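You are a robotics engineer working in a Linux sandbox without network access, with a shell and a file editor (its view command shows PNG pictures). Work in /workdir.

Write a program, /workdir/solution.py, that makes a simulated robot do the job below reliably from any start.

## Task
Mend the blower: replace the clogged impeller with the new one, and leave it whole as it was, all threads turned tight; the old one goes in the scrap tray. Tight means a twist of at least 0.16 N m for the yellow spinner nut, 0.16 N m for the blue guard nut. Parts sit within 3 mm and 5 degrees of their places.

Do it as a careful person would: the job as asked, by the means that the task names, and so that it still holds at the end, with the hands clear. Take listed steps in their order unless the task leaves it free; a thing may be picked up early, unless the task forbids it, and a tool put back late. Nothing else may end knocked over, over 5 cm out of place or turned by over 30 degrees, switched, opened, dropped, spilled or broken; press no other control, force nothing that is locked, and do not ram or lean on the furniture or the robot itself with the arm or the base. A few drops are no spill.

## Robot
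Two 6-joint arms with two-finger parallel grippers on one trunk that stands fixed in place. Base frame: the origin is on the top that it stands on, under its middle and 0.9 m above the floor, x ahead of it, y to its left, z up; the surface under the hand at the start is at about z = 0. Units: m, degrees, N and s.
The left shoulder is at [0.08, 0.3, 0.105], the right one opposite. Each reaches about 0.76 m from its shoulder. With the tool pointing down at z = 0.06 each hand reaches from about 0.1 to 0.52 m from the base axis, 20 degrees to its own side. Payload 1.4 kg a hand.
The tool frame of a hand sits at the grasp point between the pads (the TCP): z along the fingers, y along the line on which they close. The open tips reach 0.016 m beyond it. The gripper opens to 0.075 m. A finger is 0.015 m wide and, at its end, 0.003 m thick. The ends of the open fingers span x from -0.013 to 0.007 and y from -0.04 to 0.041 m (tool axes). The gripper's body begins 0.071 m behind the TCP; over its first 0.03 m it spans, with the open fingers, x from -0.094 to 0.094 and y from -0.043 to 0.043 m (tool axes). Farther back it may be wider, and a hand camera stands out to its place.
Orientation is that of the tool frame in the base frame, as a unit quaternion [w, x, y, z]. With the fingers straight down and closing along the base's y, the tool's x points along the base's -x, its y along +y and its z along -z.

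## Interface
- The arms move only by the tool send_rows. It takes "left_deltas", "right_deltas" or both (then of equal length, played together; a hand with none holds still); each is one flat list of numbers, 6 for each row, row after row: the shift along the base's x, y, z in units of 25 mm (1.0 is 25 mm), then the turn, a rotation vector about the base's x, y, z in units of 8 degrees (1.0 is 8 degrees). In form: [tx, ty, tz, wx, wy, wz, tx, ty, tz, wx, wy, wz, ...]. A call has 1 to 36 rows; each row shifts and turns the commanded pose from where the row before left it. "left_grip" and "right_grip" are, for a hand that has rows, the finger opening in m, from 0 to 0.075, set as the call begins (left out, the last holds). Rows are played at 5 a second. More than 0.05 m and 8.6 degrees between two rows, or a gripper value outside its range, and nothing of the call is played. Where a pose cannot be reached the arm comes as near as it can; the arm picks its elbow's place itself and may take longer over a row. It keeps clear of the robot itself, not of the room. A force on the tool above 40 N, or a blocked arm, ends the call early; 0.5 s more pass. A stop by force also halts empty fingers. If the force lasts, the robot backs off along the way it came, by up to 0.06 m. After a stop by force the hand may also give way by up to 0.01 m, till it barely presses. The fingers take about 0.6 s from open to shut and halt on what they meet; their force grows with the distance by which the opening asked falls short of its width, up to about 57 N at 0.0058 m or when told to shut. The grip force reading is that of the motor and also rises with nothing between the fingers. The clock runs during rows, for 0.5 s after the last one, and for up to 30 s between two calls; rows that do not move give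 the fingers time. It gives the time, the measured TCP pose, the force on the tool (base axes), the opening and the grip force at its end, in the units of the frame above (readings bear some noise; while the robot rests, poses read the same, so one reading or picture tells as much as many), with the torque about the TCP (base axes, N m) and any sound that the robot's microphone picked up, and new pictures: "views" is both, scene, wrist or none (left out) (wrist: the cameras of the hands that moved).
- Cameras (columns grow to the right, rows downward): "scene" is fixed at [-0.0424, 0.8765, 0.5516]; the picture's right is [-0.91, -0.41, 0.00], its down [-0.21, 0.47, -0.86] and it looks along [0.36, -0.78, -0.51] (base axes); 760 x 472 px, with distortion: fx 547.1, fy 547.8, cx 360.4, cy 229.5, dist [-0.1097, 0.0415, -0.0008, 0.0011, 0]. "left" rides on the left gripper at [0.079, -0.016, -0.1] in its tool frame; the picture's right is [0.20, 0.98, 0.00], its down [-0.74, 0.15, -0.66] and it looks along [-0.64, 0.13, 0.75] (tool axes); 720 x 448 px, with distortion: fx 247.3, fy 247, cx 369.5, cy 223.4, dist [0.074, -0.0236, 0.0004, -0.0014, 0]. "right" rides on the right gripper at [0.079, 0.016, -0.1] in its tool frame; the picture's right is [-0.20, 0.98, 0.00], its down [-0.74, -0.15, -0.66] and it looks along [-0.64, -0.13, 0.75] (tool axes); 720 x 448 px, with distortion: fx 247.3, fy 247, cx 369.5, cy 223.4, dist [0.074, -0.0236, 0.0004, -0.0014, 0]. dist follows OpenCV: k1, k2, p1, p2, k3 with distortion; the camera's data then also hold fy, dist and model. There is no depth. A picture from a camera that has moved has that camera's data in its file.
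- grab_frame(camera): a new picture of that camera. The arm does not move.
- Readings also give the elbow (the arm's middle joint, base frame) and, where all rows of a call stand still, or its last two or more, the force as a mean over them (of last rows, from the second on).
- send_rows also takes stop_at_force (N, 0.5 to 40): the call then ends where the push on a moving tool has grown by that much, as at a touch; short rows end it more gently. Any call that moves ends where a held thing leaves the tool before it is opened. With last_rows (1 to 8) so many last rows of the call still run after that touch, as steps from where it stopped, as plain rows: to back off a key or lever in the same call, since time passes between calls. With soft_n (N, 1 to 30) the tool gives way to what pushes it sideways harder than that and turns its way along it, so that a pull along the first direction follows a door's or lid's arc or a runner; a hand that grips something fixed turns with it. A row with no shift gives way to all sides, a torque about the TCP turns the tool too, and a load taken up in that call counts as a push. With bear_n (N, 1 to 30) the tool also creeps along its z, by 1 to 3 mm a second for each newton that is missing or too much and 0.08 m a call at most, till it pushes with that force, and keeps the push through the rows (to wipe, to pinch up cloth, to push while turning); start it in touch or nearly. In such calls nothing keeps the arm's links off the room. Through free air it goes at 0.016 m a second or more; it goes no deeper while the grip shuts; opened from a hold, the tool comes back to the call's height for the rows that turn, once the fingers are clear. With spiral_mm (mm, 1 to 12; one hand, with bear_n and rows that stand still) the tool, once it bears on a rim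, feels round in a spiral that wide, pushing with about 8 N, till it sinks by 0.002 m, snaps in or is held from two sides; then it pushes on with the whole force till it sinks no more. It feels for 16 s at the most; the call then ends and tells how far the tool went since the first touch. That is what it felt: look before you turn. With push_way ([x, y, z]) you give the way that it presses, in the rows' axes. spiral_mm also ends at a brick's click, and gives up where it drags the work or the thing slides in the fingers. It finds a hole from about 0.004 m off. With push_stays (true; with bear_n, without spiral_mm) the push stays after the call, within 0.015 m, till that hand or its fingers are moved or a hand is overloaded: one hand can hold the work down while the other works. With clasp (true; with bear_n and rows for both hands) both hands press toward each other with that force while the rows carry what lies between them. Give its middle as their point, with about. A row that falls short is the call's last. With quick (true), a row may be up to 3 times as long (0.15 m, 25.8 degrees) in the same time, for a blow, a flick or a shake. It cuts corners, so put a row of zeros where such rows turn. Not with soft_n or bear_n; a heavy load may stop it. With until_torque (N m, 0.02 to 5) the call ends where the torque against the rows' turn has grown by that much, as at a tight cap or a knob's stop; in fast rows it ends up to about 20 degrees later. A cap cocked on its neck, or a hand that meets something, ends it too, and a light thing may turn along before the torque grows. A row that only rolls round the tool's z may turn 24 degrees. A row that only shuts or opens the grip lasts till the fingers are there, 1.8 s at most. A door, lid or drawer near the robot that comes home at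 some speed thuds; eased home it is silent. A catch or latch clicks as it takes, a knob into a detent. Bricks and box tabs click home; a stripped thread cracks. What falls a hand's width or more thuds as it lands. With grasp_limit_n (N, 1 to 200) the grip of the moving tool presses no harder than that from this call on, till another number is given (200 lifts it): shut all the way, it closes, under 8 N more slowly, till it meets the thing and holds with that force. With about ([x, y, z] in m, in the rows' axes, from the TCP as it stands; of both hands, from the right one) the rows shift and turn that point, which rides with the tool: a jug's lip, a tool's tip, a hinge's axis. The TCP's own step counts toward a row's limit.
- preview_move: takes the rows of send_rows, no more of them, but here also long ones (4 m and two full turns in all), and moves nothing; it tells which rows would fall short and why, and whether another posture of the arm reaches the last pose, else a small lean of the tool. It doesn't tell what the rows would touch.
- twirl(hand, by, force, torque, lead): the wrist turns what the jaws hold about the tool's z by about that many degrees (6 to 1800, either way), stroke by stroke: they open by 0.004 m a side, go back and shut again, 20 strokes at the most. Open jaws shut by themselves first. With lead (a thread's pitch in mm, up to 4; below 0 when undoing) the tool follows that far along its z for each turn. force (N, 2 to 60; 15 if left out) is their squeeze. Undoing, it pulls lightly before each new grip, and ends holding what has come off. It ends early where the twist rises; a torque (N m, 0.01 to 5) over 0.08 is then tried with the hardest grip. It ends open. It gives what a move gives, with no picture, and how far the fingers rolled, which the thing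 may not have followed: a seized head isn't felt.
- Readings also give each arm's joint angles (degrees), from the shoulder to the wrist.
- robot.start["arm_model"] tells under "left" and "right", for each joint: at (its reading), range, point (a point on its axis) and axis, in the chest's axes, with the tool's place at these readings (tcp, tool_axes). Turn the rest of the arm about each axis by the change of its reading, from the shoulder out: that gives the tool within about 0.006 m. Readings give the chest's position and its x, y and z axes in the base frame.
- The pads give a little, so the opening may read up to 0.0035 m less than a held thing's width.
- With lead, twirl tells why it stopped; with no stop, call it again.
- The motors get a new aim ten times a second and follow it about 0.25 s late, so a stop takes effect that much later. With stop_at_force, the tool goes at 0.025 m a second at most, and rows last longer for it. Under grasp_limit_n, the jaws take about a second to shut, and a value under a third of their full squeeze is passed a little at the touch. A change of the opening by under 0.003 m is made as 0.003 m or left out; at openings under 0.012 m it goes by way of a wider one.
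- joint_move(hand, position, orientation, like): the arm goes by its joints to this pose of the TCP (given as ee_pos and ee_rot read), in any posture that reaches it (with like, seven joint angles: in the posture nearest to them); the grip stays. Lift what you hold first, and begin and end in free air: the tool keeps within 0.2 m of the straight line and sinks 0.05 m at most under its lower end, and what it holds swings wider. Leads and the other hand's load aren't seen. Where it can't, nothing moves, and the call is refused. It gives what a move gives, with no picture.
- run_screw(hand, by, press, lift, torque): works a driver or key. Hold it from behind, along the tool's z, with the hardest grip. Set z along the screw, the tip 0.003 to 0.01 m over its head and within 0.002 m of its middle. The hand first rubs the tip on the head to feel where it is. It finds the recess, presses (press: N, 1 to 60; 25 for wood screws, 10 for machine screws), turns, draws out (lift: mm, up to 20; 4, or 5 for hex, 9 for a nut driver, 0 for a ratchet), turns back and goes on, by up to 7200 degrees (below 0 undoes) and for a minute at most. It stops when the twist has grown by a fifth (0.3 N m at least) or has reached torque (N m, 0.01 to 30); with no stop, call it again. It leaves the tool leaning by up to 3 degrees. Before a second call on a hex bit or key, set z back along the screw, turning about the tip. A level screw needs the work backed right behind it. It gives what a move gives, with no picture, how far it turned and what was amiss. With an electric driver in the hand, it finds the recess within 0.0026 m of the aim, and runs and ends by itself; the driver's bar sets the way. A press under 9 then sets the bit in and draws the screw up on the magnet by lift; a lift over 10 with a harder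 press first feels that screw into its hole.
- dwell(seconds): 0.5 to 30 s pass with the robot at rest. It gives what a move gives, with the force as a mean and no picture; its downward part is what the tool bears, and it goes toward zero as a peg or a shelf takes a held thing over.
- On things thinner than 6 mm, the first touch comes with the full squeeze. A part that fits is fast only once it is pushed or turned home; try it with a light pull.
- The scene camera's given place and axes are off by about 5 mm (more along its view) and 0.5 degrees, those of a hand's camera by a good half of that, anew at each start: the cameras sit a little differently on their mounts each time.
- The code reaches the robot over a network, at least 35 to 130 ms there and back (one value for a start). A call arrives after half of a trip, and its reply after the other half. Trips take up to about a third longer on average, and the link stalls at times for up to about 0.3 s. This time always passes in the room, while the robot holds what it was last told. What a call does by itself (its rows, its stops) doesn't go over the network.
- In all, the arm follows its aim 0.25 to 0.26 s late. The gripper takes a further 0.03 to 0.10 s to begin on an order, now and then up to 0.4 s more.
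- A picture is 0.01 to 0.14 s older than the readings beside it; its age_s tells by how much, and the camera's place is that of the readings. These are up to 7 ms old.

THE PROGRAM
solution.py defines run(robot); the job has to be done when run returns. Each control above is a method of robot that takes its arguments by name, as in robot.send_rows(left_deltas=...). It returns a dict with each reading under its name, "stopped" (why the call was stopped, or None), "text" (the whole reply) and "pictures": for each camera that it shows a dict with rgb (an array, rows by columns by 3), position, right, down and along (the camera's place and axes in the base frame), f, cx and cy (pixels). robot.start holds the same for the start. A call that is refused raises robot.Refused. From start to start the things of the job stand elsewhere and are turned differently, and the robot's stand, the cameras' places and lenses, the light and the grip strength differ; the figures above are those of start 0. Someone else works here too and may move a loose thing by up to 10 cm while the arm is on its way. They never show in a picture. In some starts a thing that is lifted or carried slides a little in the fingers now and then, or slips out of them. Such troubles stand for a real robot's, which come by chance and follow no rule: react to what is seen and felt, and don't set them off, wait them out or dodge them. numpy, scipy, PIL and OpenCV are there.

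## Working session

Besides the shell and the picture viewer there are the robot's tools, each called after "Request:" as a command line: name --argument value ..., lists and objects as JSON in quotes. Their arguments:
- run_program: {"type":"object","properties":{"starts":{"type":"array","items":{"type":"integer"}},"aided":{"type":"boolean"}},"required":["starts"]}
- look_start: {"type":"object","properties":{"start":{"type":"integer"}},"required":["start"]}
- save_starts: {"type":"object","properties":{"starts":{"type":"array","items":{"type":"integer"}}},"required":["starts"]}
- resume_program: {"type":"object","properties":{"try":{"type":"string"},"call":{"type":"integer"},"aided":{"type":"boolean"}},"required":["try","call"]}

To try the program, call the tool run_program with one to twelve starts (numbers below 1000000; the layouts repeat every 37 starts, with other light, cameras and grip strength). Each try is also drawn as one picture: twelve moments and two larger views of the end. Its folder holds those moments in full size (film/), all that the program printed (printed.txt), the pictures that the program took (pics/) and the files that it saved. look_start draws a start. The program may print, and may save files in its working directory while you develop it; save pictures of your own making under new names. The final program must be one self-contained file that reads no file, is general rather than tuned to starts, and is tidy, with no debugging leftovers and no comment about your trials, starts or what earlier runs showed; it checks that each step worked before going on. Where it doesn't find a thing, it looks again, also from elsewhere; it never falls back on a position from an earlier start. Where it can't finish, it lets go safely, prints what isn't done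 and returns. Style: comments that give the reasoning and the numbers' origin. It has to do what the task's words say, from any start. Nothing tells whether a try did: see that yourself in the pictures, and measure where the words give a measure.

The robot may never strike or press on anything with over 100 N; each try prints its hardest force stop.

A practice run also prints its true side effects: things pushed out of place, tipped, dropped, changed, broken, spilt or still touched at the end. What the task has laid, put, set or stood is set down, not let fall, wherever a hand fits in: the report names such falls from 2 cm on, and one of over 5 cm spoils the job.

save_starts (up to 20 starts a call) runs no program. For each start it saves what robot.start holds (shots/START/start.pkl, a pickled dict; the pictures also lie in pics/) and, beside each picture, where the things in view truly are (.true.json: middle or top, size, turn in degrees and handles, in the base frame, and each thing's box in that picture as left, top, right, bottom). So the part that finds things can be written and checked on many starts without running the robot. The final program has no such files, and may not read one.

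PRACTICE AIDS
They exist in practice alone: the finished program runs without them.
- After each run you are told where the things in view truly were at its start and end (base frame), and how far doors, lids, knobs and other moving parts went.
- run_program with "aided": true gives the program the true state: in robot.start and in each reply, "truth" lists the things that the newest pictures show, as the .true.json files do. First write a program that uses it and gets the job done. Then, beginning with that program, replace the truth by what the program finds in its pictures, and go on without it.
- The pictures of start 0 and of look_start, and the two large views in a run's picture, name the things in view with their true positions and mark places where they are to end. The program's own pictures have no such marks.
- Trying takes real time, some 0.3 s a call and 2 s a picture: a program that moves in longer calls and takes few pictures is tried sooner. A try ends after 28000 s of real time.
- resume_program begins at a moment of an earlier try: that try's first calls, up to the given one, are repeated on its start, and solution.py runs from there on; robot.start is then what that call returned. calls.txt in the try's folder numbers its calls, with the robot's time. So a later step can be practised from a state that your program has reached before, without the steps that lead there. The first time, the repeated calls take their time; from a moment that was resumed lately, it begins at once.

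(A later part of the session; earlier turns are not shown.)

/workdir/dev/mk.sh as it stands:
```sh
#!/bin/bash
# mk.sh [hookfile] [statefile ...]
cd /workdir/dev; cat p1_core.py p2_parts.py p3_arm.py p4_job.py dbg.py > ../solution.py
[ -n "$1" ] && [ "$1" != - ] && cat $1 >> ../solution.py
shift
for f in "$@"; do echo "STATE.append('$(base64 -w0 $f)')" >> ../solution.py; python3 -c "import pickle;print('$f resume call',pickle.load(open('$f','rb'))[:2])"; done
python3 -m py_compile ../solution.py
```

```bash
cd /workdir/dev; sed -n 431,900p p4_job.py
```

```text
        for tries_left in 2, 1, 0:
            place = next(self.free_spots(part, *holds), None)
            if place is None:
                break
            arm.travel(arm.raised(place @ holds[0]), still=1, look=True)
            bare, seen = bare_counter(arm.look(), arm.camera())
            under = np.linalg.norm(GRID - place[:2, 3], axis=2) < part.footprint[0, 2] + .01
            if (under & seen & ~bare).sum() < .4 * under.sum() or not tries_left:
                return place
            self.bare &= ~(under & seen & ~bare)
        raise Setback(f'there is no room on the counter for the {part.name}')

    def park(self, part):
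        arm = self.arm
        place = self.free_spot(part, inv(arm.held))
        arm.travel(arm.eased(lifted(place, .04) @ inv(arm.held)), still=1, look=True)
        self.see_held()
        part.astray = False
        self.put_down(part, place)
        self.watch(part)

    def line_up(self, part, yaw, offset):
        """Brings the held part to just above its stud or shaft, by sight."""
        arm = self.arm

        def goal(height):
            seat = self.survey.where(Survey.BLOWER) @ part.seat
            shift = apply(level(0, 0, yaw(seat) + heading(inv(arm.held))), (*offset, 0))
            return level(*seat[:2, 3] + shift[:2], yaw(seat), part.entry + height)

        for height in .025, .006, .004, .004:
            T = goal(height) @ inv(arm.held)
            arm.travel(arm.eased(T) if height > .01 else T)
            arm.settle(.002 if height > .01 else .001, 2)
            seen = self.watch(self.blower)
            self.see_held()
            miss = gap(arm.pose() @ arm.held, goal(height))
            if not seen:
                self.search(self.blower)
            if not seen or norm(miss[:2]) > .015:
                raise Setback('the blower is not where it was')
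            if height < .01 and norm(miss[:2]) + np.radians(abs(miss[5])) * STUD * bool(part.symmetry) < .0012:
                break
        arm.line(goal(.0025) @ inv(arm.held))

    def slide_on(self, part, yaw):
        """Lowers the held guard or impeller over its studs or shaft."""
        arm, seat = self.arm, part.seat[2, 3]
        for offset in OFFSETS:
            self.line_up(part, yaw, offset)
            met = self.lower(part.entry - .005) or self.lower(seat + .007, .005) or self.lower(seat - .008)
            self.see_held()
            if met and (arm.pose() @ arm.held)[2, 3] < seat + .003:
                part.fitted = True
                self.let_go()
                self.watch(self.blower)
                place, share, _ = fit_pose(arm.look(), part.model, self.seat(part), arm.camera(), .002, 2)
                if share > .5 and self.is_seated(part, place):
                    return
                part.lose()
                raise Setback(f'the {part.name} is not seen on its seat')
            arm.line(lifted(arm.pose(), part.entry + .004 - (arm.pose() @ arm.held)[2, 3]), step=.006)
        self.park(part)     # to grip it anew
        raise Setback(f'the {part.name} does not go on')

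    # ------------------------------------------------------------ parts that fell

    def any_grip(self, part, place):
        """A pose in which to grip a part however it lies."""
        if tilt(place) < 45:
            holds = [grasp(part, lean) for lean in (5, 20, 35, -10)]
            grips = [turned(place, yaw) @ hold for hold in holds for yaw in self.yaws(place, hold)]
        else:
            # Across the nut's wheel, leaning so that the hand has the longest way to turn it upright; where
            # there is no room for that, by its faces. Leaning fingertips reach 0.011 m below the grip.
            middle = apply(place, (0, 0, .01))
            middle[2] = apply(place, NUT[:, :3])[:, 2].min() + .0125
            ahead, top = self.arm.chain.bearing(middle), np.degrees(np.arctan2(place[1, 2], place[0, 2]))
            ways, faces = [(top, 1), (top + 180, -1)], [top + 90, top - 90]
            if tilt(place) > 135:
                ways, faces = [(ahead + turn, way) for turn in (60, -60, 80, -80, 30, -30, 0) for way in (1, -1)], []
            grips = [downward(middle, yaw, -way * lean) for lean in np.linspace(ROLL, -20, 10) for yaw, way in ways]
            grips += [downward(middle, yaw, lean) for lean in (5, 20, -10, 35) for yaw in faces]
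        for clearance in .003, .001:
            fit = [T for T in grips if self.room(apply(T, TIPS), part) > clearance and self.can(T)]
            if fit:
                return fit[3 * max(self.setbacks - 1, 0) % len(fit)]        # what failed once is not simply repeated
        raise Setback(f'there is no way to grip the {part.name}')

    def roll(self, nut):
        """Sets a held nut down as nearly upright as the hand can lean: from its head on its side, from there on its foot."""
        arm = self.arm

        def tipped(lean):
            return downward((0, 0, 0), 0, lean) @ arm.held

        for inward in 32, 24, 12:       # the wrist allows less lean inward than outward
            lean = min(range(-inward, ROLL + 1, 2), key=lambda lean: tilt(tipped(lean)) + .3 * abs(lean))
            height = max(-apply(tipped(lean), NUT[:, :3])[:, 2].min(), .0125)
            hold, next_hold = downward((0, 0, height), 0, lean), downward((0, 0, .0125), 0, -min(lean, inward))
            if next(self.free_spots(nut, hold, next_hold), None) is not None:
                break
        self.put_down(nut, self.free_spot(nut, hold, next_hold) @ hold @ arm.held)

    def close_view(self, place):
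        """A pose from which `place` is seen from near by, well inside the picture."""
        arm = self.arm
        for height in .08, .12, TRAVEL:
            for turn in 0, 60, -60, 90, -90:
                T = arm.facing(np.r_[arm.over(place)[:2], min(place[2, 3] + height, TRAVEL + .02)], turn)
                x, y, z = apply(inv(T @ inv(GRIP) @ arm.lens()), place[:3, 3])
                if abs(x) < z and -.7 * z < y < .1 * z and self.can(T, 0.):       # lower down come the fingers
                    return T
        return arm.pose(arm.aim)

    def retrieve(self, part):
        """Finds a part that fell and puts it upright on a free place, unless it fell where it belongs."""
        arm = self.arm
        for _ in range(6):
            if arm.load is not part:
                if part.place is None:
                    self.search(part)
                arm.travel(self.close_view(part.place), grip=OPEN, still=1, look=True)
                if part.place[2, 3] > FLOOR / 2:
                    self.watch(self.blower)
                if not self.watch(part):
                    part.place = None
                    continue
                if self.is_seated(part, part.place):
                    part.astray, part.fitted = False, True
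                    if part.model is NUT:       # there is no telling how well it is on its thread
                        self.take_off(part)
                    return
                if self.is_scrapped(part):
                    part.astray, part.place = False, levelled(part.place, TRAY_FLOOR)
                    return
                self.pick(part, lambda place: self.any_grip(part, place))
            if part.model is not NUT or -arm.held[2, 2] > np.cos(np.radians(ROLL)):
                return self.park(part)
            self.roll(part)
        raise Setback(f'the {part.name} cannot be put upright')

    # ------------------------------------------------------------ nuts

    def yaw(self, T, hold):
        """The yaw of a hand pose on the scale of sweep()."""
        ahead = self.arm.chain.bearing(T[:3, 3]) - heading(hold)
        return ahead + wrap(heading(T @ inv(hold)) - ahead)

    def axle(self, nut):
        """What the hand swings round. Each grip drags the blower a little: aim 0.5 mm back toward where it stood."""
        place = self.seat(nut)
        back = (self.anchor @ nut.seat)[:2, 3] - place[:2, 3]
        return frame((*back * min(.25, .0005 / (norm(back) + 1e-9)), 0)) @ place

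    def stroke(self, nut, hold, end, shut=True, rate=22., **options):
        """Swings the hand round the nut's axis to the yaw `end`; a shut hand follows the thread's pitch."""
        arm, place, climb = self.arm, self.axle(nut), shut * PITCH / 360
        arm.bias = np.zeros(6)      # the friction that it made up for now pulls the other way
        arm.catch_up()
        start, angles = self.yaw(arm.pose(arm.aim), hold), [arm.aim]
        for yaw in np.linspace(start, end, int(np.ceil(abs(end - start) / rate)) + 1)[1:]:
            angles.append(arm.solve(lifted(turned(place, yaw), climb * (yaw - start)) @ hold, -8., angles[-1]))
            if angles[-1] is None:
                raise Setback(f'the hand cannot swing round the {nut.name}')
        done = arm.send(angles[1:], grip=0. if shut else OPEN, quick=bool(rate > 7), **options)
        nut.rise += climb * (self.yaw(arm.pose(), hold) - start)
        return done

    def regrip(self, nut, hold, end):
        """Opens, swings back and centres on the nut again."""
        arm = self.arm
        arm.load = None
        self.stroke(nut, hold, end, shut=False, wait=2, look=True)
        # Rows add up with a small creep; in free air the hand shows where the command has really got to.
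        arm.sent = frame(.3 * gap(arm.tcp, arm.sent)[:3]) @ arm.sent
        self.watch(self.blower)
        T = turned(self.axle(nut), end) @ hold
        miss = norm(gap(T, arm.pose())[:3])
        if miss > .01:
            raise Setback('the blower has been moved')
        if miss > .0014:
            arm.aim = arm.solve(T, -8., arm.aim)
            arm.settle(.0014, 2)

    def is_free(self, nut):
        """Tries a light pull. A nut that is still on its thread takes the blower along, which shows in the pictures."""
        arm, model = self.arm, self.model(self.blower)
        model = model[np.hypot(*(model[:, :2] - nut.seat[:2, 3]).T) > .0135]
        eye = inv(GRIP) @ arm.lens()

        def seen(grip):     # the grip in the blower's frame
            T0, J = jacobian(lambda x: nudge(grip, x) @ eye, np.zeros(6), [1e-5] * 3 + [.01] * 3)
            return fit_view(arm.look(), model, T0, J @ spread([.001, .001, .003], [1., 1., .5]) @ J.T + spread(.0001, .03))[0] @ inv(eye)

        arm.look()
        T, low = arm.pose(arm.aim), seen(inv(self.survey.where(Survey.BLOWER)) @ arm.pose())
        T[2, 3] = arm.pose()[2, 3]
        for pull in .002, .004, .006, .008:
            arm.line(lifted(T, pull), still=1, look=True)
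            risen = seen(lifted(low, pull / 3))[2, 3] - low[2, 3]
            self.pull = risen, arm.pose()[2, 3] - T[2, 3]
            if risen > .0025:
                return True
            if risen < .001 and arm.force[2] < -6:
                break
        arm.line(T)
        return False

    def unscrew(self, nut):
        """Turns a nut off and lifts it. It is tried before each release near the end, as a free nut would fall."""
        arm = self.arm
        hold = grasp(nut, self.nut_lean(nut))
        first, last = self.sweep(nut, hold)
        self.approach(nut, lambda place: turned(place, first) @ hold)
        self.anchor = self.blower.place
        end = last if nut.rise < THREAD else first      # a nut that only lies on its thread is tried at once
        while nut.rise < 2 * THREAD:
            self.stroke(nut, hold, end, wait=2, look=bool(nut.rise > THREAD - .001))
            self.holding(nut)
            if nut.rise > THREAD - .0004 and self.is_free(nut):
                # Up, and back to the middle of the swing, where the arm has most room to rise.
                T = arm.eased(lifted(turned(self.seat(nut), (first + last) / 2), .016) @ hold)
                nut.fitted, nut.place, nut.rise = False, None, THREAD
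                arm.line(T, still=1, look=True)
                return self.see_held()
            self.regrip(nut, hold, first)
            end = last
        raise Setback(f'the {nut.name} does not come off')

    def start_thread(self, nut):
        """Presses the held nut lightly on its thread, turns it as far as the wrist goes and tries whether it holds."""
        arm = self.arm
        for offset in OFFSETS:
            first, last = self.sweep(nut, inv(arm.held))
            self.line_up(nut, lambda seat: last, offset)
            self.anchor = self.blower.place
            if not self.lower(nut.entry - .008):
                raise Setback(f'the {nut.name} missed its thread')
            self.watch(self.blower)
            self.see_held()
            # Pictures place the nut poorly along the line of sight. The height at which it touched, which
            # should be 2 mm below the tip, tells where on that line it is.
            place = arm.pose() @ arm.held
            sight = place[:3, 3] - arm.camera()[:3, 3]
            shift = sight / sight[2] * np.clip(nut.entry - .002 - place[2, 3], -.004, .004)
            arm.held = arm.gripped = inv(arm.pose()) @ frame(shift) @ place
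            nut.rise = (arm.pose(arm.aim) @ arm.held)[2, 3] - nut.seat[2, 3] + .001
            hold = inv(arm.held)
            self.stroke(nut, hold, last - 42, rate=7.)
            self.stroke(nut, hold, first, rate=15., look=True)
            nut.rise = THREAD - PITCH * (last - first) / 360
            if not self.is_free(nut):
                nut.fitted = True
                return
            nut.rise = THREAD
        self.park(nut)      # to grip it anew
        raise Setback(f'the {nut.name} does not take its thread')

    def tighten(self, nut, hold, first):
        """Turns on in small steps; True once the twist has reached TWIST. It grows by about 0.01 N m a degree."""
        arm, twists = self.arm, [0.]
        for yaw in np.arange(self.yaw(arm.pose(), hold) - 4, first, -4):
            self.stroke(nut, hold, yaw, rate=7., still=1)
            twists.append(arm.moment[2])
            if np.mean(twists[-2:]) > TWIST:
                return True
            if len(twists) > 6 and max(twists) < .15:       # it was only friction that stopped the stroke
                break
        return False

    # ------------------------------------------------------------ the steps; each can be begun again after a setback

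    def get_bearings(self):
        """Finds the blower and learns the nearer arm's errors on it."""
        survey = self.survey
        for arm in self.arms:       # straight up first: the hands start as low as the blower's top
            arm.line(arm.raised(arm.pose()), still=1, look=True)
            survey.observe_fingers(arm)
        for arm in self.arms:
            self.use(arm)
            arm.travel(next(self.lookouts(arm)), still=1, look=True)
            survey.observe_fingers(arm)
            if self.watch(self.blower):
                break
        else:
            self.search(self.blower)
        arm = min(self.arms, key=lambda a: norm(a.foot - self.blower.place[:2, 3]))
        self.use(arm)
        self.rest(self.arms[arm is self.arms[0]])
        # Seen from all round, the guard shows up each joint's offset.
        for turn, shift in (-80, 0), (0, .04), (0, -.02), (80, 0):
            p = apply(turned(self.blower.place, arm.chain.bearing(self.blower.place[:3, 3])), (shift, 0, .185))
            arm.travel(arm.facing(p, turn * np.sign(arm.foot[1])), still=1, look=True)
            survey.observe_fingers(arm)
            if survey.observe(arm, self.model(self.blower), Survey.BLOWER, 30) is None and not self.watch(self.blower):
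                self.search(self.blower)
            self.blower.place = survey.where(Survey.BLOWER)

    def look_round(self):
        """Finds the new impeller, the tray and room for the parts before anything is taken apart."""
        arm, shown = self.arm, {self.new: 0, self.tray: 0}
        for n, T in enumerate(list(self.lookouts(arm))[1:]):
            arm.travel(T, still=1, look=True)
            self.bare |= bare_counter(arm.look(), arm.camera())[0]
            for thing in shown:
                place, score = self.spot(thing)
                if score > shown[thing]:
                    thing.place, shown[thing] = levelled(place, 0.), score
            if n >= 2:
                self.guard_spot = next(self.free_spots(self.guard, grasp(self.guard, 10)), None)
                if self.guard_spot is not None and shown[self.new] and shown[self.tray] > .4:
                    break
        for thing in shown:
            if thing.place is None:
                self.search(thing)

    def take_off(self, nut):
        if nut.fitted:
            self.unscrew(nut)
        if self.arm.load is nut:
            self.park(nut)

    def take_guard(self):
        arm, guard = self.arm, self.guard
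        if guard.fitted:
            self.guard_yaw = heading(self.seat(guard))
            self.take(guard, next(self.leans(guard, (self.seat(guard), .025)), None))
        if arm.load is guard:
            self.park(guard)
        # Open, the blower shows which way round it stands.
        arm.travel(arm.facing(np.r_[self.blower.place[:2, 3], .17]), still=1, look=True)
        if not self.watch(self.blower, afresh=True):
            self.search(self.blower)
        self.blower.model, self.blower.footprint = HOUSING, self.blower.footprint[:2]

    def scrap_old(self):
        arm, old = self.arm, self.old
        if arm.load is not old and self.is_scrapped(old):
            return
        if arm.load is not old:
            # If the tray is too far for a level impeller, the steepest lean comes nearest to that.
            leans = list(self.leans(old, (self.place(old), .05))) or [None]
            level_there = [lean for lean in self.leans(old, (self.tray.place, 0.)) if lean >= 15 and lean in leans]
            self.take(old, level_there[0] if level_there else leans[-1])
        for _ in range(4):
            before = self.tray.place
            yaw = next(self.yaws(before, inv(arm.held), 0), arm.chain.bearing(before[:3, 3]))
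            arm.travel(arm.eased(lifted(turned(before, yaw), .06) @ inv(arm.held)), still=1, look=True)
            self.see_held()
            if not self.watch(self.tray):
                self.search(self.tray)
            elif norm(gap(self.tray.place, before)[:2]) < .012:
                break
        else:
            raise Setback('the scrap tray cannot be made out')
        self.put_down(old, lifted(turned(self.tray.place, yaw), TRAY_FLOOR), TRAY_FLOOR)
        if not (self.watch(old) and self.is_scrapped(old)):
            old.astray = True       # a closer look will tell
            self.retrieve(old)
            if not self.is_scrapped(old):
                raise Setback('the clogged impeller did not stay in the tray')

    def fit_new(self):
        arm, new = self.arm, self.new
        if not new.fitted:
            if arm.load is not new:
                self.take(new, next(self.leans(new, (new.place, .02), (self.seat(new), .05)), None))
            yaw = next(self.yaws(self.seat(new), inv(arm.held), .05), None)
            if yaw is None:
                self.park(new)
                raise Setback('the new impeller has to be gripped anew')
            self.slide_on(new, lambda seat: yaw)

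    def fit_guard(self):
        arm, guard = self.arm, self.guard

        def yaw(seat):      # it goes back the way round that it came off
            return self.guard_yaw + wrap(heading(seat) - self.guard_yaw, 180)

        if not guard.fitted:
            seat = turned(self.seat(guard), yaw(self.seat(guard)))
            if arm.load is not guard:
                self.take(guard, next(self.leans(guard, (seat, .025), (guard.place, .02)), None),
                          lambda T: self.can(seat @ inv(guard.place) @ T))
            self.slide_on(guard, yaw)

    def screw_on(self, nut):
        arm, lean = self.arm, self.nut_lean(nut)
        hold = grasp(nut, lean)
        if nut.fitted:
            self.approach(nut, lambda place: turned(place, self.sweep(nut, hold)[0]) @ hold)
            self.anchor = self.blower.place
        else:
            self.take(nut, lean)
            self.start_thread(nut)
        first, last = self.sweep(nut, hold)
        while nut.rise > -THREAD / 2:
            self.regrip(nut, hold, last)
            # A torque stop comes a quarter of a second late, so the last turns are slow.
            free = self.stroke(nut, hold, first, rate=7. if nut.rise < .0015 else 22., wait=2, until_torque=.1)
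            self.holding(nut)
            if not free and self.tighten(nut, hold, first):
                break
        self.let_go()
        if not -THREAD / 2 < nut.rise < .002:       # it never came tight, or jammed on the way
            nut.lose()
            nut.rise = nut.rise if nut.rise > 0 else THREAD
            raise Setback(f'the {nut.name} did not run down its thread')
        nut.rise = 0.

    def steps(self):
        one, other = self.blue
        return [('find the blower', self.get_bearings),
                ('find the new impeller and the scrap tray', self.look_round),
                ('take off the first guard nut', lambda: self.take_off(one)),
                ('take off the second guard nut', lambda: self.take_off(other)),
                ('take off the guard', self.take_guard),
                ('take off the spinner nut', lambda: self.take_off(self.yellow)),
                ('put the clogged impeller in the scrap tray', self.scrap_old),
                ('fit the new impeller', self.fit_new),
                ('screw the spinner nut on tight', lambda: self.screw_on(self.yellow)),
                ('fit the guard', self.fit_guard),
                ('screw the first guard nut on tight', lambda: self.screw_on(one)),
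                ('screw the second guard nut on tight', lambda: self.screw_on(other)),
                ('take the hands clear', lambda: self.rest(self.arm))]

    def back_off(self):
        """After a setback: lets go of what is on the blower, keeps hold of anything else, and rises."""
        arm = self.arm
        if arm.load is None or arm.load.fitted:
            arm.load = None
            arm.send([], grip=OPEN, still=1)
        arm.line(arm.raised(arm.pose()), step=.02)

    def attempt(self, step):
        """Does a step, going at it again after each setback; False if it can't be done."""
        for self.setbacks in range(7):
            try:
                if self.setbacks:
                    self.back_off()
                for part in self.parts:
                    if part.astray:
                        self.retrieve(part)
                step()
                return True
            except self.failures as why:
                print('Setback:', why)
        return False

    def give_up(self):
        """Sets down what the hand still has, on a free place or else right where it is, and takes the hand clear."""
        arm = self.arm
        for act in (self.back_off, lambda: arm.load and self.park(arm.load), lambda: arm.load and self.lower(-.01, .004),
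                    lambda: arm.load and self.let_go(), lambda: self.rest(arm)):
            try:
                act()
            except self.failures as why:
                print('Setback:', why)


def run(robot):
    job = Job(robot)
    steps = job.steps()
    while steps and job.attempt(steps[0][1]):
        print('Done:', steps.pop(0)[0])
    if steps:
        job.give_up()
        print('Not done:', '; '.join(what for what, _ in steps))
```

```bash
cd /workdir/dev; cat dbg.py h_slip.py h_one.py n.sh f.sh
```

```text
# ======== dev harness
import pickle, traceback, time, zlib, base64
LOG = []
NOTES = open('notes.txt', 'w')
np.set_printoptions(linewidth=250, suppress=True, precision=4)
BASE = [0]
def say(*a):
    print('#%d t=%.0f' % (len(LOG) - 1 + BASE[0], LOG[-1]['clock']), *a, file=NOTES, flush=True)
def pack(r):
    r = dict(r); r['pictures'] = {k: {**v, 'rgb': cv2.imencode('.png', v['rgb'])[1]} for k, v in r.get('pictures', {}).items()}
    return r
class Rec:
    def __init__(s, robot):
        s.robot = robot; s.start = robot.start; s.Refused = robot.Refused; LOG.append(pack(robot.start))
    def __getattr__(s, name):
        def f(**k):
            r = getattr(s.robot, name)(**k); e = pack(r); e['call'] = (name, k); LOG.append(e); return r
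        return f
def extra(r):
    std = ('clock', 'left_', 'right_', 'chest', 'left joints', 'right joints', 'truth', 'stops so far')
    return ' | '.join(l for l in r.get('text', '').split('\n') if l and not l.startswith(std))
MM = [1000, 1000, 1000, 1, 1, 1]
def v1(v): return '[' + ' '.join('%.1f' % x for x in v) + ']'
def truth(r, name): return [t for t in r.get('truth', []) if name in t['name'] and 'centre' in t]
def caller():
    import sys
    f, n = sys._getframe(2), []
    while f and len(n) < 3:
        c = f.f_code.co_name
        if c not in ('send', 'note', 'f', 'w', 'run', 'attempt', 'look', 'line', 'swing', '<lambda>'): n.append(c)
        f = f.f_back
    return '<'.join(n[:2])
_note = Arm.note
def note(s, reply):
    _note(s, reply)
    LOG[-1]['dbg'] = dict(side=s.side, q=s.q, sent=getattr(s, 'sent', None), aim=getattr(s, 'aim', None), bias=s.bias, errors=s.errors, mount=s.mount, pose=s.pose(), tcp=s.tcp, held=s.held if s.load else None, load=s.load and s.load.name)
    if hasattr(s, 'aim'):
        a = s; say(caller(), a.side[0], v1(a.pose()[:3, 3] * 1000), 'y%.0f l%.0f' % (heading(a.pose()), np.degrees(np.arccos(min(1, -a.pose()[2, 2])))), 'miss', v1(gap(a.pose(), a.pose(a.aim)) * MM), 'F', v1(a.force), 'Mz %.2f' % a.moment[2], 'w%.1f' % (a.width * 1000), 'P' if a.picture else '', extra(a.reply))
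Arm.note = note
def wrapm(cls, name, after):
    g = getattr(cls, name)
    def w(s, *a, **k):
        r = g(s, *a, **k); after(s, r, *a, **k); return r
    setattr(cls, name, w)
def last(s): return 'share %.2f n %d chi %.0f ' % s.last[:3] + v1(s.last[3] * MM)
def o1(s, T, arm, model, slot, *a, **k):
    LOG[-1].setdefault('fits', []).append((model, T, s.x.copy(), slot))
    say('     obs', 'ok' if T is not None else 'FAIL', last(s), v1(s.x[slot] * [1000, 1000, 1, 1000]))
wrapm(Survey, 'observe', o1)
wrapm(Survey, 'observe_fingers', lambda s, r, arm: say('     fingers', r, last(s), 'err', v1(arm.errors * ([1] * 6 + [1000] * 6 + [1] * 3))))
def tr(j, thing, P):
    name = {'blower': 'yellow' if j.yellow.fitted else 'spare', 'blue nut': 'blue', 'yellow nut': 'yellow', 'guard': 'inlet'}.get(thing.name, thing.name)
    t = truth(j.arm.reply, name)
    if not t or P is None: return ''
    t = min(t, key=lambda t: norm(np.array(t['centre'][:2]) - P[:2, 3]))
    c = apply(P, (0, 0, t['size'][2] / 2)) if name != 'spare' else apply(P, (0, .0105, .064))
    return 'est-truth ' + v1((c - t['centre']) * 1000) + ' yaw %.0f/%.0f tilt %s' % (heading(P), t['yaw'], t['tilt'])
wrapm(Job, 'spot', lambda j, r, thing, *a: say('     spot', thing.name, None if r[0] is None else v1(np.r_[r[0][:2, 3] * 1000, heading(r[0])]), '%.2f' % r[1], tr(j, thing, r[0])))
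wrapm(Job, 'spot_astray', lambda j, r, thing: say('     astray', thing.name, None if r is None else v1(np.r_[r[:3, 3] * 1000, tilt(r), np.degrees(np.arctan2(r[1, 2], r[0, 2]))]), tr(j, thing, r)))
wrapm(Job, 'watch', lambda j, r, thing, **k: say('     watch', thing.name, r, tr(j, j.blower if thing.fitted else thing, (j.blower if thing.fitted else thing).place)))
def o2(j, r):
    a = j.arm; P = a.pose() @ a.held; LOG[-1]['held'] = a.held
    say('     held', last(j.survey), 'to seat', v1(gap(P, j.survey.where(Survey.BLOWER) @ a.load.seat) * MM), 'tilt %.1f' % np.degrees(np.arccos(min(1, P[2, 2]))), tr(j, a.load, P))
wrapm(Job, 'see_held', o2)
wrapm(Job, 'is_free', lambda j, r, nut: say('     is_free', r, 'rise %.2f' % (nut.rise * 1000), v1(np.array(j.pull) * 1000)))
def freeze(job):
    keep = [(a.robot, a.reply, a.picture) for a in job.arms]
    for a in job.arms: a.robot = a.reply = a.picture = None
    fl, job.failures = job.failures, None
    class P(pickle.Pickler):
        def persistent_id(s, o):
            if isinstance(o, type) and o.__name__ in globals() and o is globals()[o.__name__] and o.__module__ == Job.__module__: return o.__name__
            if isinstance(o, np.ndarray): return next((n for n in ('NUT', 'GUARD', 'IMPELLER', 'TRAY') if globals()[n] is o), None)
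    import io; f = io.BytesIO(); P(f).dump(job)
    for a, k in zip(job.arms, keep): a.robot, a.reply, a.picture = k
    job.failures = fl
    return zlib.compress(f.getvalue())
def thaw(data, robot):
    class U(pickle.Unpickler):
        def persistent_load(s, n): return globals()[n]
    import io; job = U(io.BytesIO(zlib.decompress(data))).load()
    for a in job.arms: a.robot = robot; a.reply = robot.start
    job.failures = Setback, robot.Refused
    return job
STATE = []
JOB = []
def mark(job, i, name=None):
    JOB[:] = job, i
    open(name or 'state_%02d.bin' % i, 'wb').write(pickle.dumps((i, len(LOG) - 1 + BASE[0], freeze(job))))
def hook(job, i): pass
_print = print
def print(*a, **k):
    if 'file' not in k and a and a[0] == 'Setback:':
        say('!!!!! SETBACK', a[1], '|', '<'.join(f.name for f in traceback.extract_tb(a[1].__traceback__)[::-1][:5])); a = (*a, '#%d' % (len(LOG) - 1 + BASE[0]))
        mark(*JOB, 'state_c%03d.bin' % (len(LOG) - 1 + BASE[0]))
    _print(*a, **k)
def run(robot):
    i = -1
    try:
        robot = Rec(robot); first = 0
        if STATE:
            cands = [(a, b, thaw(c, robot)) for a, b, c in (pickle.loads(base64.b64decode(s)) for s in STATE)]
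            first, BASE[0], job = min(cands, key=lambda c: sum(norm(a.tcp[:3, 3] - robot.start[a.side + '_ee_pos']) for a in c[2].arms))
        else: job = Job(robot)
        for i, (what, f) in list(enumerate(job.steps()))[first:]:
            mark(job, i); say('=====', i, what)
            if hook(job, i): break
            if not job.attempt(f):
                print('NOT DONE', what); job.give_up(); break
        say('===== end'); print('ended at step', i, LOG[-1]['clock'])
    except Exception: say(traceback.format_exc()); print('step', i, traceback.format_exc()[-150:])
    finally: pickle.dump(LOG, open('log.pkl', 'wb'))

# practice hook: lets carried parts fall on the way so as to exercise the recovery
RNG = np.random.default_rng()
SLIP = dict(rows=None, seen=set())
CHANCE = {'blue nut': .5, 'yellow nut': .6, 'guard': .3, 'clogged impeller': .4, 'new impeller': .4}
_send = Arm.send
def send(arm, angles, grip=None, **k):
    import sys
    names = [f.name for f in traceback.extract_stack()]
    if arm.load and not arm.load.fitted and 'travel' in names and len(angles) > 1:
        key = JOB[1]
        if key not in SLIP['seen']:
            SLIP['seen'].add(key); SLIP['rows'] = int(RNG.integers(1, 13)) if RNG.random() < CHANCE[arm.load.name] else None
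        if SLIP['rows'] is not None:
            n = SLIP['rows']
            if n >= len(angles): SLIP['rows'] = max(n - len(angles), 1)
            else:
                SLIP['rows'] = None; part = arm.load
                _send(arm, angles[:n]); arm.load = None; _send(arm, angles[n:n + 1], grip=.034); _send(arm, [], grip=0., still=6, look=True)
                say('DROP', part.name, 'from', v1(arm.pose()[:3, 3] * 1000), [(t['centre'], t.get('tilt')) for t in arm.reply.get('truth', []) if part.name.split()[0].replace('guard', 'inlet') in t['name'] and 'centre' in t])
                part.lose(); raise Setback('practice drop ' + part.name)
    return _send(arm, angles, grip, **k)
Arm.send = send

FIRST = []
def hook(job, i):
    FIRST.append(i); job.setbacks = 0; return len(FIRST) > 1
#!/bin/bash
# n.sh run from to [width]  : compact notes between call numbers
awk -v a=$2 -v b=$3 '/^#/{n=substr($1,2)+0; if(n>=a&&n<=b) print}' /workdir/runs/$1/notes.txt | grep -v -E "${X:-watch blower|obs ok}" | sed -E 's/ t=[0-9]+//; s/ miss / m/; s/  +/ /g' | cut -c1-${4:-150}
#!/bin/bash
# f.sh run from to [keep-regex]
X='watch|obs ok|settle|stroke' ./n.sh $1 $2 $3 230 | grep -E "${4:-astray|held|pick<|put_down<|DROP|SETBACK|=====}" | grep -v let_go | sed -E 's/ m\[[^]]*\]//; s/to seat \[[^]]*\]//; s/share//; s/chi 0//; s/F \[.*Mz [-0-9.]*//; s/est-truth/e/' | cut -c1-${W:-135}
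```

```bash
cd /workdir/dev; ./mk.sh -; timeout 550 python3 fake.py 0 2>&1 | tail -4; ./mk.sh h_slip.py
```

```text
0 ended at step 12 837.7999999999985
   cpu 8 sim 838 calls 441 pics 161 spots []
```

Request:
run_program --starts '[20,21,27,31]' --aided true

```text
start 20: the program ran to its end; ended at 1345 s after 376 calls; force stops 0; side effects: none; picture: runs/022_start20/film.png
truly, at the start (base frame, m): spare hood blower middle [0.364, -0.121, 0.064], turned -90.0 degrees; new impeller middle [0.16, 0.14, 0.026], turned -152.0 degrees; grey inlet guard middle [0.354, -0.121, 0.128], turned -90.0 degrees; yellow spinner nut middle [0.354, -0.121, 0.093], turned -90.0 degrees; blue guard nut middle [0.354, -0.023, 0.129], turned -90.0 degrees; blue guard nut middle [0.354, -0.219, 0.129], turned -90.0 degrees; clogged impeller middle [0.354, -0.121, 0.075], turned -90.0 degrees; scrap tray top [0.331, 0.194, 0.004], turned -93.0 degrees; scrap tray middle [0.331, 0.194, 0.015], turned -93.0 degrees; measuring jug middle [0.6, 0.31, 0.073], turned 110.0 degrees; washing-up liquid middle [0.63, -0.39, 0.113], turned -80.0 degrees; dial middle [0.65, -0.3, 0.048], turned to 0.0 degrees (shut 0.0, open 355.0); kitchen timer middle [0.65, -0.3, 0.017], turned -90.0 degrees; new grease filter middle [0.34, -0.543, 0.004], its own corners [[0.162, -0.283, 0.005], [0.162, -0.805, 0.005], [0.519, -0.805, 0.005], [0.519, -0.282, 0.005]], 100% lying open; saucepan middle [0.585, 0.03, 0.067], turned -90.0 degrees; new carbon filter middle [0.328, -0.555, 0.002], its own corners [[0.149, -0.295, 0.002], [0.15, -0.817, 0.002], [0.507, -0.817, 0.002], [0.508, -0.294, 0.002]], 100% lying open
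truly, at the end (base frame, m): spare hood blower middle [0.366, -0.121, 0.064], turned -90.0 degrees; new impeller middle [0.074, 0.113, 0.026], turned -147.0 degrees; grey inlet guard middle [0.008, -0.682, 0.012], turned 158.0 degrees; blue guard nut middle [0.088, -0.589, 0.008], turned -90.0 degrees; scrap tray top [0.331, 0.195, 0.004], turned -94.0 degrees; new carbon filter middle [0.328, -0.555, 0.002], its own corners [[0.149, -0.295, 0.002], [0.15, -0.817, 0.002], [0.507, -0.817, 0.002], [0.508, -0.294, 0.002]], 100% lying open; new grease filter middle [0.34, -0.543, 0.004], its own corners [[0.162, -0.283, 0.005], [0.162, -0.805, 0.005], [0.519, -0.805, 0.005], [0.519, -0.282, 0.005]], 100% lying open; top drawer unit drawer middle [0.107, -0.727, -0.122], slid to 0.0 (shut 0.0, open 0.475)
truly, parts that move: dial turns from 0 (shut) to 355 (open) degrees: 0 at the start, 0 to 0 on the way, 0 at the end; top drawer unit drawer slides from 0 (shut) to 475 (open) mm: 0 at the start, 0 to 0 on the way, 0 at the end; second drawer unit drawer slides from 0 (shut) to 475 (open) mm: 0 at the start, 0 to 0 on the way, 0 at the end; third drawer unit drawer slides from 0 (shut) to 475 (open) mm: 0 at the start, 0 to 0 on the way, 0 at the end
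Setback: practice drop blue nut #61
Setback: the guard did not come to rest where it should #151
Setback: practice drop yellow nut #205
Setback: the yellow nut is nowhere to be seen #233
Setback: the yellow nut is nowhere to be seen #261
Setback: the yellow nut is nowhere to be seen #289
Setback: the yellow nut is nowhere to be seen #317
Setback: the yellow nut is nowhere to be seen #345
Setback: the yellow nut is nowhere to be seen #373
NOT DONE take off the spinner nut
ended at step 5 1345.2

start 21: the program ran to its end; ended at 1513 s after 452 calls; force stops 1, the hardest at 40 N; side effects: blower clogged was dropped, not set down; picture: runs/022_start21/film.png
truly, at the start (base frame, m): spare hood blower middle [0.327, -0.126, 0.064], turned -55.0 degrees; new impeller middle [0.159, 0.145, 0.026], turned 11.0 degrees; grey inlet guard middle [0.318, -0.132, 0.128], turned -55.0 degrees; yellow spinner nut middle [0.318, -0.132, 0.093], turned -55.0 degrees; blue guard nut middle [0.263, -0.051, 0.129], turned -55.0 degrees; blue guard nut middle [0.374, -0.213, 0.129], turned -55.0 degrees; clogged impeller middle [0.318, -0.132, 0.075], turned -55.0 degrees; scrap tray top [0.343, 0.139, 0.004], turned -110.0 degrees; scrap tray middle [0.343, 0.139, 0.015], turned -110.0 degrees; measuring jug middle [0.6, 0.31, 0.073], turned 110.0 degrees; washing-up liquid middle [0.63, -0.39, 0.113], turned -80.0 degrees; dial middle [0.65, -0.3, 0.048], turned to 0.0 degrees (shut 0.0, open 355.0); kitchen timer middle [0.65, -0.3, 0.017], turned -90.0 degrees; new grease filter middle [0.34, -0.543, 0.004], its own corners [[0.162, -0.283, 0.005], [0.162, -0.805, 0.005], [0.519, -0.805, 0.005], [0.519, -0.282, 0.005]], 100% lying open; saucepan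 middle [0.585, 0.03, 0.067], turned -90.0 degrees; new carbon filter middle [0.328, -0.555, 0.002], its own corners [[0.149, -0.295, 0.002], [0.15, -0.817, 0.002], [0.507, -0.817, 0.002], [0.508, -0.294, 0.002]], 100% lying open
truly, at the end (base frame, m): spare hood blower middle [0.328, -0.126, 0.064], turned -56.0 degrees; new impeller middle [0.159, 0.145, 0.026], turned 11.0 degrees; grey inlet guard middle [0.035, -0.584, 0.013], turned -164.0 degrees; yellow spinner nut middle [0.236, 0.014, 0.008], turned -4.0 degrees; blue guard nut middle [0.182, -0.02, 0.008], turned -11.0 degrees; blue guard nut middle [0.112, -0.015, 0.008], turned -173.0 degrees; clogged impeller middle [0.339, 0.119, 0.03], turned 144.0 degrees; new carbon filter middle [0.328, -0.555, 0.002], its own corners [[0.149, -0.295, 0.002], [0.15, -0.817, 0.002], [0.507, -0.817, 0.002], [0.508, -0.294, 0.002]], 100% lying open; new grease filter middle [0.34, -0.543, 0.004], its own corners [[0.162, -0.283, 0.005], [0.162, -0.805, 0.005], [0.519, -0.805, 0.005], [0.519, -0.282, 0.005]], 100% lying open
truly, parts that move: dial turns from 0 (shut) to 355 (open) degrees: 0 at the start, 0 to 0 on the way, 0 at the end; top drawer unit drawer slides from 0 (shut) to 475 (open) mm: 0 at the start, 0 to 0 on the way, 0 at the end
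Setback: practice drop blue nut #94
Setback: the blue nut could not be approached #131
Setback: the fingers met something on the way to the blue nut #140
Setback: practice drop clogged impeller #275
Setback: the clogged impeller is nowhere to be seen #304
Setback: the clogged impeller is nowhere to be seen #333
Setback: the clogged impeller is nowhere to be seen #362
Setback: the clogged impeller is nowhere to be seen #391
Setback: the clogged impeller is nowhere to be seen #420
Setback: the clogged impeller is nowhere to be seen #449
NOT DONE put the clogged impeller in the scrap tray
ended at step 6 1513.4

start 27: the program ran to its end; ended at 202 s after 86 calls; force stops 0; side effects: none; picture: runs/022_start27/film.png
truly, at the start (base frame, m): spare hood blower middle [0.394, 0.119, 0.064], turned -116.0 degrees; new impeller middle [0.204, 0.46, 0.026], turned 45.0 degrees; grey inlet guard middle [0.384, 0.124, 0.128], turned -116.0 degrees; yellow spinner nut middle [0.384, 0.124, 0.093], turned -116.0 degrees; blue guard nut middle [0.427, 0.212, 0.129], turned -116.0 degrees; blue guard nut middle [0.341, 0.036, 0.129], turned -116.0 degrees; clogged impeller middle [0.384, 0.124, 0.075], turned -116.0 degrees; scrap tray top [0.387, 0.482, 0.004], turned -100.0 degrees; new grease filter middle [0.39, -0.293, 0.004], its own corners [[0.212, -0.033, 0.005], [0.212, -0.555, 0.005], [0.569, -0.555, 0.005], [0.569, -0.032, 0.005]], 100% lying open; new carbon filter middle [0.378, -0.305, 0.002], its own corners [[0.199, -0.045, 0.002], [0.2, -0.567, 0.002], [0.557, -0.567, 0.002], [0.558, -0.044, 0.002]], 100% lying open; scrap tray middle [0.387, 0.482, 0.015], turned -100.0 degrees; saucepan middle [0.635, 0.28, 0.067], turned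 -90.0 degrees; scrubbing brush middle [0.665, -0.26, 0.042], turned -95.0 degrees; sponge middle [0.655, -0.393, 0.016]; washing-up liquid middle [0.68, -0.14, 0.113], turned -80.0 degrees; measuring jug middle [0.65, 0.56, 0.073], turned 110.0 degrees
truly, at the end (base frame, m): spare hood blower middle [0.394, 0.12, 0.064], turned -116.0 degrees; new impeller middle [0.204, 0.46, 0.026], turned 45.0 degrees; grey inlet guard middle [0.385, 0.124, 0.128], turned -116.0 degrees; yellow spinner nut middle [0.385, 0.124, 0.093], turned -116.0 degrees; blue guard nut middle [0.347, 0.264, 0.012], turned 94.0 degrees; blue guard nut middle [0.341, 0.036, 0.129], turned -116.0 degrees; clogged impeller middle [0.385, 0.124, 0.075], turned -116.0 degrees; scrap tray top [0.387, 0.482, 0.004], turned -100.0 degrees; scrap tray middle [0.387, 0.482, 0.015], turned -100.0 degrees; top drawer unit drawer middle [0.157, -0.477, -0.122], slid to 0.0 (shut 0.0, open 0.475); new carbon filter middle [0.378, -0.305, 0.002], its own corners [[0.199, -0.045, 0.002], [0.2, -0.567, 0.002], [0.557, -0.567, 0.002], [0.558, -0.044, 0.002]], 100% lying open; new grease filter middle [0.39, -0.293, 0.004], its own corners [[0.212, -0.033, 0.005], [0.212, -0.555, 0.005], [0.569, -0.555, 0.005], [0.569, -0.032, 0.005]], 100% lying open
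truly, parts that move: top drawer unit drawer slides from 0 (shut) to 475 (open) mm: 0 at the start, 0 to 0 on the way, 0 at the end; dial turns from 0 (shut) to 355 (open) degrees: 0 at the start, 0 to 0 on the way, 0 at the end
Setback: practice drop blue nut #61
Setback: there is no way to grip the blue nut #68
Setback: there is no way to grip the blue nut #71
Setback: there is no way to grip the blue nut #74
Setback: there is no way to grip the blue nut #77
Setback: there is no way to grip the blue nut #80
Setback: there is no way to grip the blue nut #83
NOT DONE take off the first guard nut
ended at step 2 201.5

start 31: the program ran to its end; ended at 571 s after 234 calls; force stops 0; side effects: none; picture: runs/022_start31/film.png
truly, at the start (base frame, m): spare hood blower middle [0.405, 0.156, 0.064], turned -82.0 degrees; new impeller middle [0.201, 0.456, 0.026], turned 19.0 degrees; grey inlet guard middle [0.395, 0.154, 0.128], turned -82.0 degrees; yellow spinner nut middle [0.395, 0.154, 0.093], turned -82.0 degrees; blue guard nut middle [0.381, 0.251, 0.129], turned -82.0 degrees; blue guard nut middle [0.409, 0.057, 0.129], turned -82.0 degrees; clogged impeller middle [0.395, 0.154, 0.075], turned -82.0 degrees; scrap tray top [0.43, 0.445, 0.004], turned -80.0 degrees; new grease filter middle [0.39, -0.293, 0.004], its own corners [[0.212, -0.033, 0.005], [0.212, -0.555, 0.005], [0.569, -0.555, 0.005], [0.569, -0.032, 0.005]], 100% lying open; new carbon filter middle [0.378, -0.305, 0.002], its own corners [[0.199, -0.045, 0.002], [0.2, -0.567, 0.002], [0.557, -0.567, 0.002], [0.558, -0.044, 0.002]], 100% lying open; scrap tray middle [0.43, 0.445, 0.015], turned -80.0 degrees; scrubbing brush middle [0.665, -0.26, 0.042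], turned -95.0 degrees; sponge middle [0.655, -0.393, 0.016]; washing-up liquid middle [0.68, -0.14, 0.113], turned -80.0 degrees; saucepan middle [0.635, 0.28, 0.067], turned -90.0 degrees; teaspoon middle [0.05, 0.12, 0.007], turned -86.0 degrees
truly, at the end (base frame, m): spare hood blower middle [0.405, 0.156, 0.064], turned -81.0 degrees; new impeller middle [0.201, 0.456, 0.026], turned 19.0 degrees; grey inlet guard middle [0.396, 0.154, 0.128], turned -81.0 degrees; yellow spinner nut middle [0.395, 0.154, 0.093], turned -81.0 degrees; blue guard nut middle [0.329, 0.312, 0.008], turned -28.0 degrees; blue guard nut middle [0.343, 0.346, 0.012], turned 88.0 degrees; clogged impeller middle [0.395, 0.154, 0.075], turned -81.0 degrees; scrap tray top [0.43, 0.445, 0.004], turned -80.0 degrees; scrap tray middle [0.43, 0.445, 0.015], turned -80.0 degrees; new carbon filter middle [0.378, -0.305, 0.002], its own corners [[0.199, -0.045, 0.002], [0.2, -0.567, 0.002], [0.557, -0.567, 0.002], [0.558, -0.044, 0.002]], 100% lying open; new grease filter middle [0.39, -0.293, 0.004], its own corners [[0.212, -0.033, 0.005], [0.212, -0.555, 0.005], [0.569, -0.555, 0.005], [0.569, -0.032, 0.005]], 100% lying open
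truly, parts that move: dial turns from 0 (shut) to 355 (open) degrees: 0 at the start, 0 to 0 on the way, 0 at the end
Setback: practice drop blue nut #56
Setback: practice drop blue nut #137
Setback: the blue nut could not be approached #163
Setback: there is no way to grip the blue nut #171
Setback: there is no way to grip the blue nut #179
Setback: there is no way to grip the blue nut #195
Setback: there is no way to grip the blue nut #211
Setback: there is no way to grip the blue nut #231
NOT DONE take off the second guard nut
ended at step 3 570.6
```

```bash
cd /workdir/dev; W=170 ./f.sh 022_start27 55 86; echo; W=170 ./f.sh 022_start31 135 200; cat ana.py off.py | head -90
```

```text
#57 held  0.90 n 27  [-0.2 -0.0 0.9 -0.0 0.3 0.0]  tilt 1.1 e [3.6 -0.3 -0.4] yaw -10/-152 tilt 1
#61 DROP blue nut from [370.4 425.8 198.7] [([0.347, 0.264, 0.012], 90), ([0.341, 0.036, 0.129], 0)]
#61 !!!!! SETBACK practice drop blue nut | send<swing<travel<free_spot<park
#64 astray blue nut None 
#65 astray blue nut None 
#66 astray blue nut [335.7 264.8 13.0 90.0 8.0] e [-3.4 1.9 1.0] yaw 8/94 tilt 90
#68 astray blue nut [335.0 260.4 13.0 90.0 4.0] e [-4.0 -3.0 1.0] yaw 4/94 tilt 90
#68 !!!!! SETBACK there is no way to grip the blue nut | any_grip<<lambda><approach<pick<retrieve
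#71 astray blue nut [335.2 260.9 13.0 90.0 2.0] e [-3.8 -2.8 1.0] yaw 2/94 tilt 90
#71 !!!!! SETBACK there is no way to grip the blue nut | any_grip<<lambda><approach<pick<retrieve
#74 astray blue nut [335.2 260.8 13.0 90.0 2.0] e [-3.8 -2.9 1.0] yaw 2/94 tilt 90
#74 !!!!! SETBACK there is no way to grip the blue nut | any_grip<<lambda><approach<pick<retrieve
#77 astray blue nut [335.0 260.9 13.0 90.0 4.0] e [-4.0 -2.6 1.0] yaw 4/94 tilt 90
#77 !!!!! SETBACK there is no way to grip the blue nut | any_grip<<lambda><approach<pick<retrieve
#80 astray blue nut [335.2 260.6 13.0 90.0 2.0] e [-3.8 -3.2 1.0] yaw 2/94 tilt 90
#80 !!!!! SETBACK there is no way to grip the blue nut | any_grip<<lambda><approach<pick<retrieve
#83 astray blue nut [335.8 261.7 13.0 90.0 2.0] e [-3.2 -2.0 1.0] yaw 2/94 tilt 90
#83 !!!!! SETBACK there is no way to grip the blue nut | any_grip<<lambda><approach<pick<retrieve
#86 ===== end

#137 DROP blue nut from [319.3 343.3 208.7] [([0.329, 0.312, 0.008], 0), ([0.343, 0.346, 0.012], 90)]
#137 !!!!! SETBACK practice drop blue nut | send<swing<travel<free_spot<park
#140 astray blue nut [345.4 339.9 13.0 90.0 128.0] e [-2.6 0.2 1.0] yaw 128/88 tilt 90
#142 astray blue nut [351.6 345.2 13.0 90.0 174.0] e [0.6 -0.0 1.0] yaw 174/88 tilt 90
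#145 astray blue nut None 
#147 astray blue nut [350.4 348.1 13.0 90.0 176.0] e [-0.6 2.6 1.0] yaw 176/88 tilt 90
#149 astray blue nut None 
#151 astray blue nut [350.0 347.3 13.0 90.0 174.0] e [-1.0 2.2 1.0] yaw 174/88 tilt 90
#153 astray blue nut None 
#155 astray blue nut [349.9 346.4 13.0 90.0 172.0] e [-1.1 1.5 1.0] yaw 172/88 tilt 90
#157 astray blue nut None 
#159 astray blue nut [350.2 348.8 13.0 90.0 178.0] e [-0.8 3.1 1.0] yaw 178/88 tilt 90
#161 astray blue nut None 
#163 astray blue nut [350.0 345.5 13.0 90.0 166.0] e [-0.7 1.5 1.0] yaw 166/88 tilt 90
#163 !!!!! SETBACK the blue nut could not be approached | approach<pick<retrieve<attempt
#166 astray blue nut [351.3 345.1 13.0 90.0 172.0] e [0.4 0.2 1.0] yaw 172/88 tilt 90
#169 astray blue nut None 
#171 astray blue nut [349.7 345.3 13.0 90.0 168.0] e [-1.1 1.0 1.0] yaw 168/88 tilt 90
#171 !!!!! SETBACK there is no way to grip the blue nut | any_grip<<lambda><approach<pick<retrieve
#174 astray blue nut [351.2 345.8 13.0 90.0 174.0] e [0.2 0.6 1.0] yaw 174/88 tilt 90
#177 astray blue nut None 
#179 astray blue nut [349.5 345.8 13.0 90.0 168.0] e [-1.3 1.5 1.0] yaw 168/88 tilt 90
#179 !!!!! SETBACK there is no way to grip the blue nut | any_grip<<lambda><approach<pick<retrieve
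#182 astray blue nut [351.4 345.2 13.0 90.0 172.0] e [0.5 0.4 1.0] yaw 172/88 tilt 90
#185 astray blue nut None 
#187 astray blue nut [350.0 348.7 13.0 90.0 176.0] e [-1.0 3.2 1.0] yaw 176/88 tilt 90
#189 astray blue nut None 
#191 astray blue nut [350.2 346.1 13.0 90.0 172.0] e [-0.7 1.2 1.0] yaw 172/88 tilt 90
#193 astray blue nut None 
#195 astray blue nut [350.1 346.1 13.0 90.0 170.0] e [-0.8 1.5 1.0] yaw 170/88 tilt 90
#195 !!!!! SETBACK there is no way to grip the blue nut | any_grip<<lambda><approach<pick<retrieve
#198 astray blue nut [351.6 345.2 13.0 90.0 174.0] e [0.6 0.1 1.0] yaw 174/88 tilt 90
import sys,pickle,glob,numpy as np,cv2,importlib.util,io,os
np.set_printoptions(linewidth=200,suppress=True,precision=2)
src=''.join(open(f).read() for f in sorted(glob.glob('/workdir/dev/p[0-9]_*.py')))
exec(src,globals())
def load(run):
    L=pickle.load(open(glob.glob(f'/workdir/runs/{run}/log.pkl')[0],'rb'))
    return L
def pic(r,side=None):
    side=side or r['dbg']['side']; d=dict(r['pictures'][side])
    if d['rgb'].ndim!=3: d['rgb']=cv2.imdecode(d['rgb'],1)
    return Picture(d)
def cam(r):
    d=r['dbg']; return d['pose']@inv(GRIP)@nudge(d['mount'],d['errors'][9:])
def blower(L,i):
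    for r in L[i::-1]:
        if 'fits' in r: return level(*r['fits'][-1][2][30:33])
def overlay(p,M,T,sc=2,im=None,col=(0,255,0),only=True):
    if im is None: im=cv2.resize(p.rgb[...,::-1],None,fx=sc,fy=sc,interpolation=cv2.INTER_CUBIC)
    if M.shape[1]>3: u,n,ok=outline(p,M,T)
    else: u=p.project(M,T); ok=np.ones(len(u),bool)
    for v,o in zip(u,ok):
        if np.abs(v).max()<3000 and (o or not only): cv2.circle(im,tuple(np.round(((v+0.5)*sc-0.5)*8).astype(int)),8,col if o else (0,0,255),-1,cv2.LINE_AA,3)
    return im
def top(p,T,z,half=.125,res=.0003,c=(0,0)):
    a=np.arange(-half,half,res); X,Y=np.meshgrid(a+c[0],-a+c[1]); u=p.project(np.stack([X,Y,X*0+z],-1),T).astype(np.float32)
    return cv2.remap(p.rgb[...,::-1],u[...,0],u[...,1],cv2.INTER_CUBIC)
def gam(im,g=.55): return (255*(im/255.)**g).astype(np.uint8)
def sheet(ims,cols,name='m.jpg'):
    ims=list(ims)
    while len(ims)%cols: ims.append(ims[0]*0)
    cv2.imwrite('/workdir/dev/'+name,np.vstack([np.hstack(ims[i:i+cols]) for i in range(0,len(ims),cols)]),[1,92])
# offline replay helpers: job state at a logged call
from ana import *
class R0: Refused=KeyError
def unpack(r):
    r=dict(r); r['pictures']={k:{**v,'rgb':cv2.imdecode(v['rgb'],1) if v['rgb'].ndim!=3 else v['rgb']} for k,v in r.get('pictures',{}).items()}; return r
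def jobat(L,i,run=None,step=None):
    r=R0(); r.start=unpack(L[0])
    if step is None: job=Job(r)
    else:
        import zlib
        class U(pickle.Unpickler):
            def persistent_load(s,n): return globals()[n]
        job=U(io.BytesIO(zlib.decompress(pickle.load(open(f'/workdir/runs/{run}/state_{step:02d}.bin','rb'))[2]))).load()
    setcall(job,L,i); return job
def setcall(job,L,i):
    d=L[i]['dbg']; a=job.arm=job.arms[d['side']=='right']; a.errors=d['errors'].copy(); job.survey.x[job.survey.own[a.side]]=a.errors
    a.mount=d['mount']; a.note(unpack(L[i]))
```

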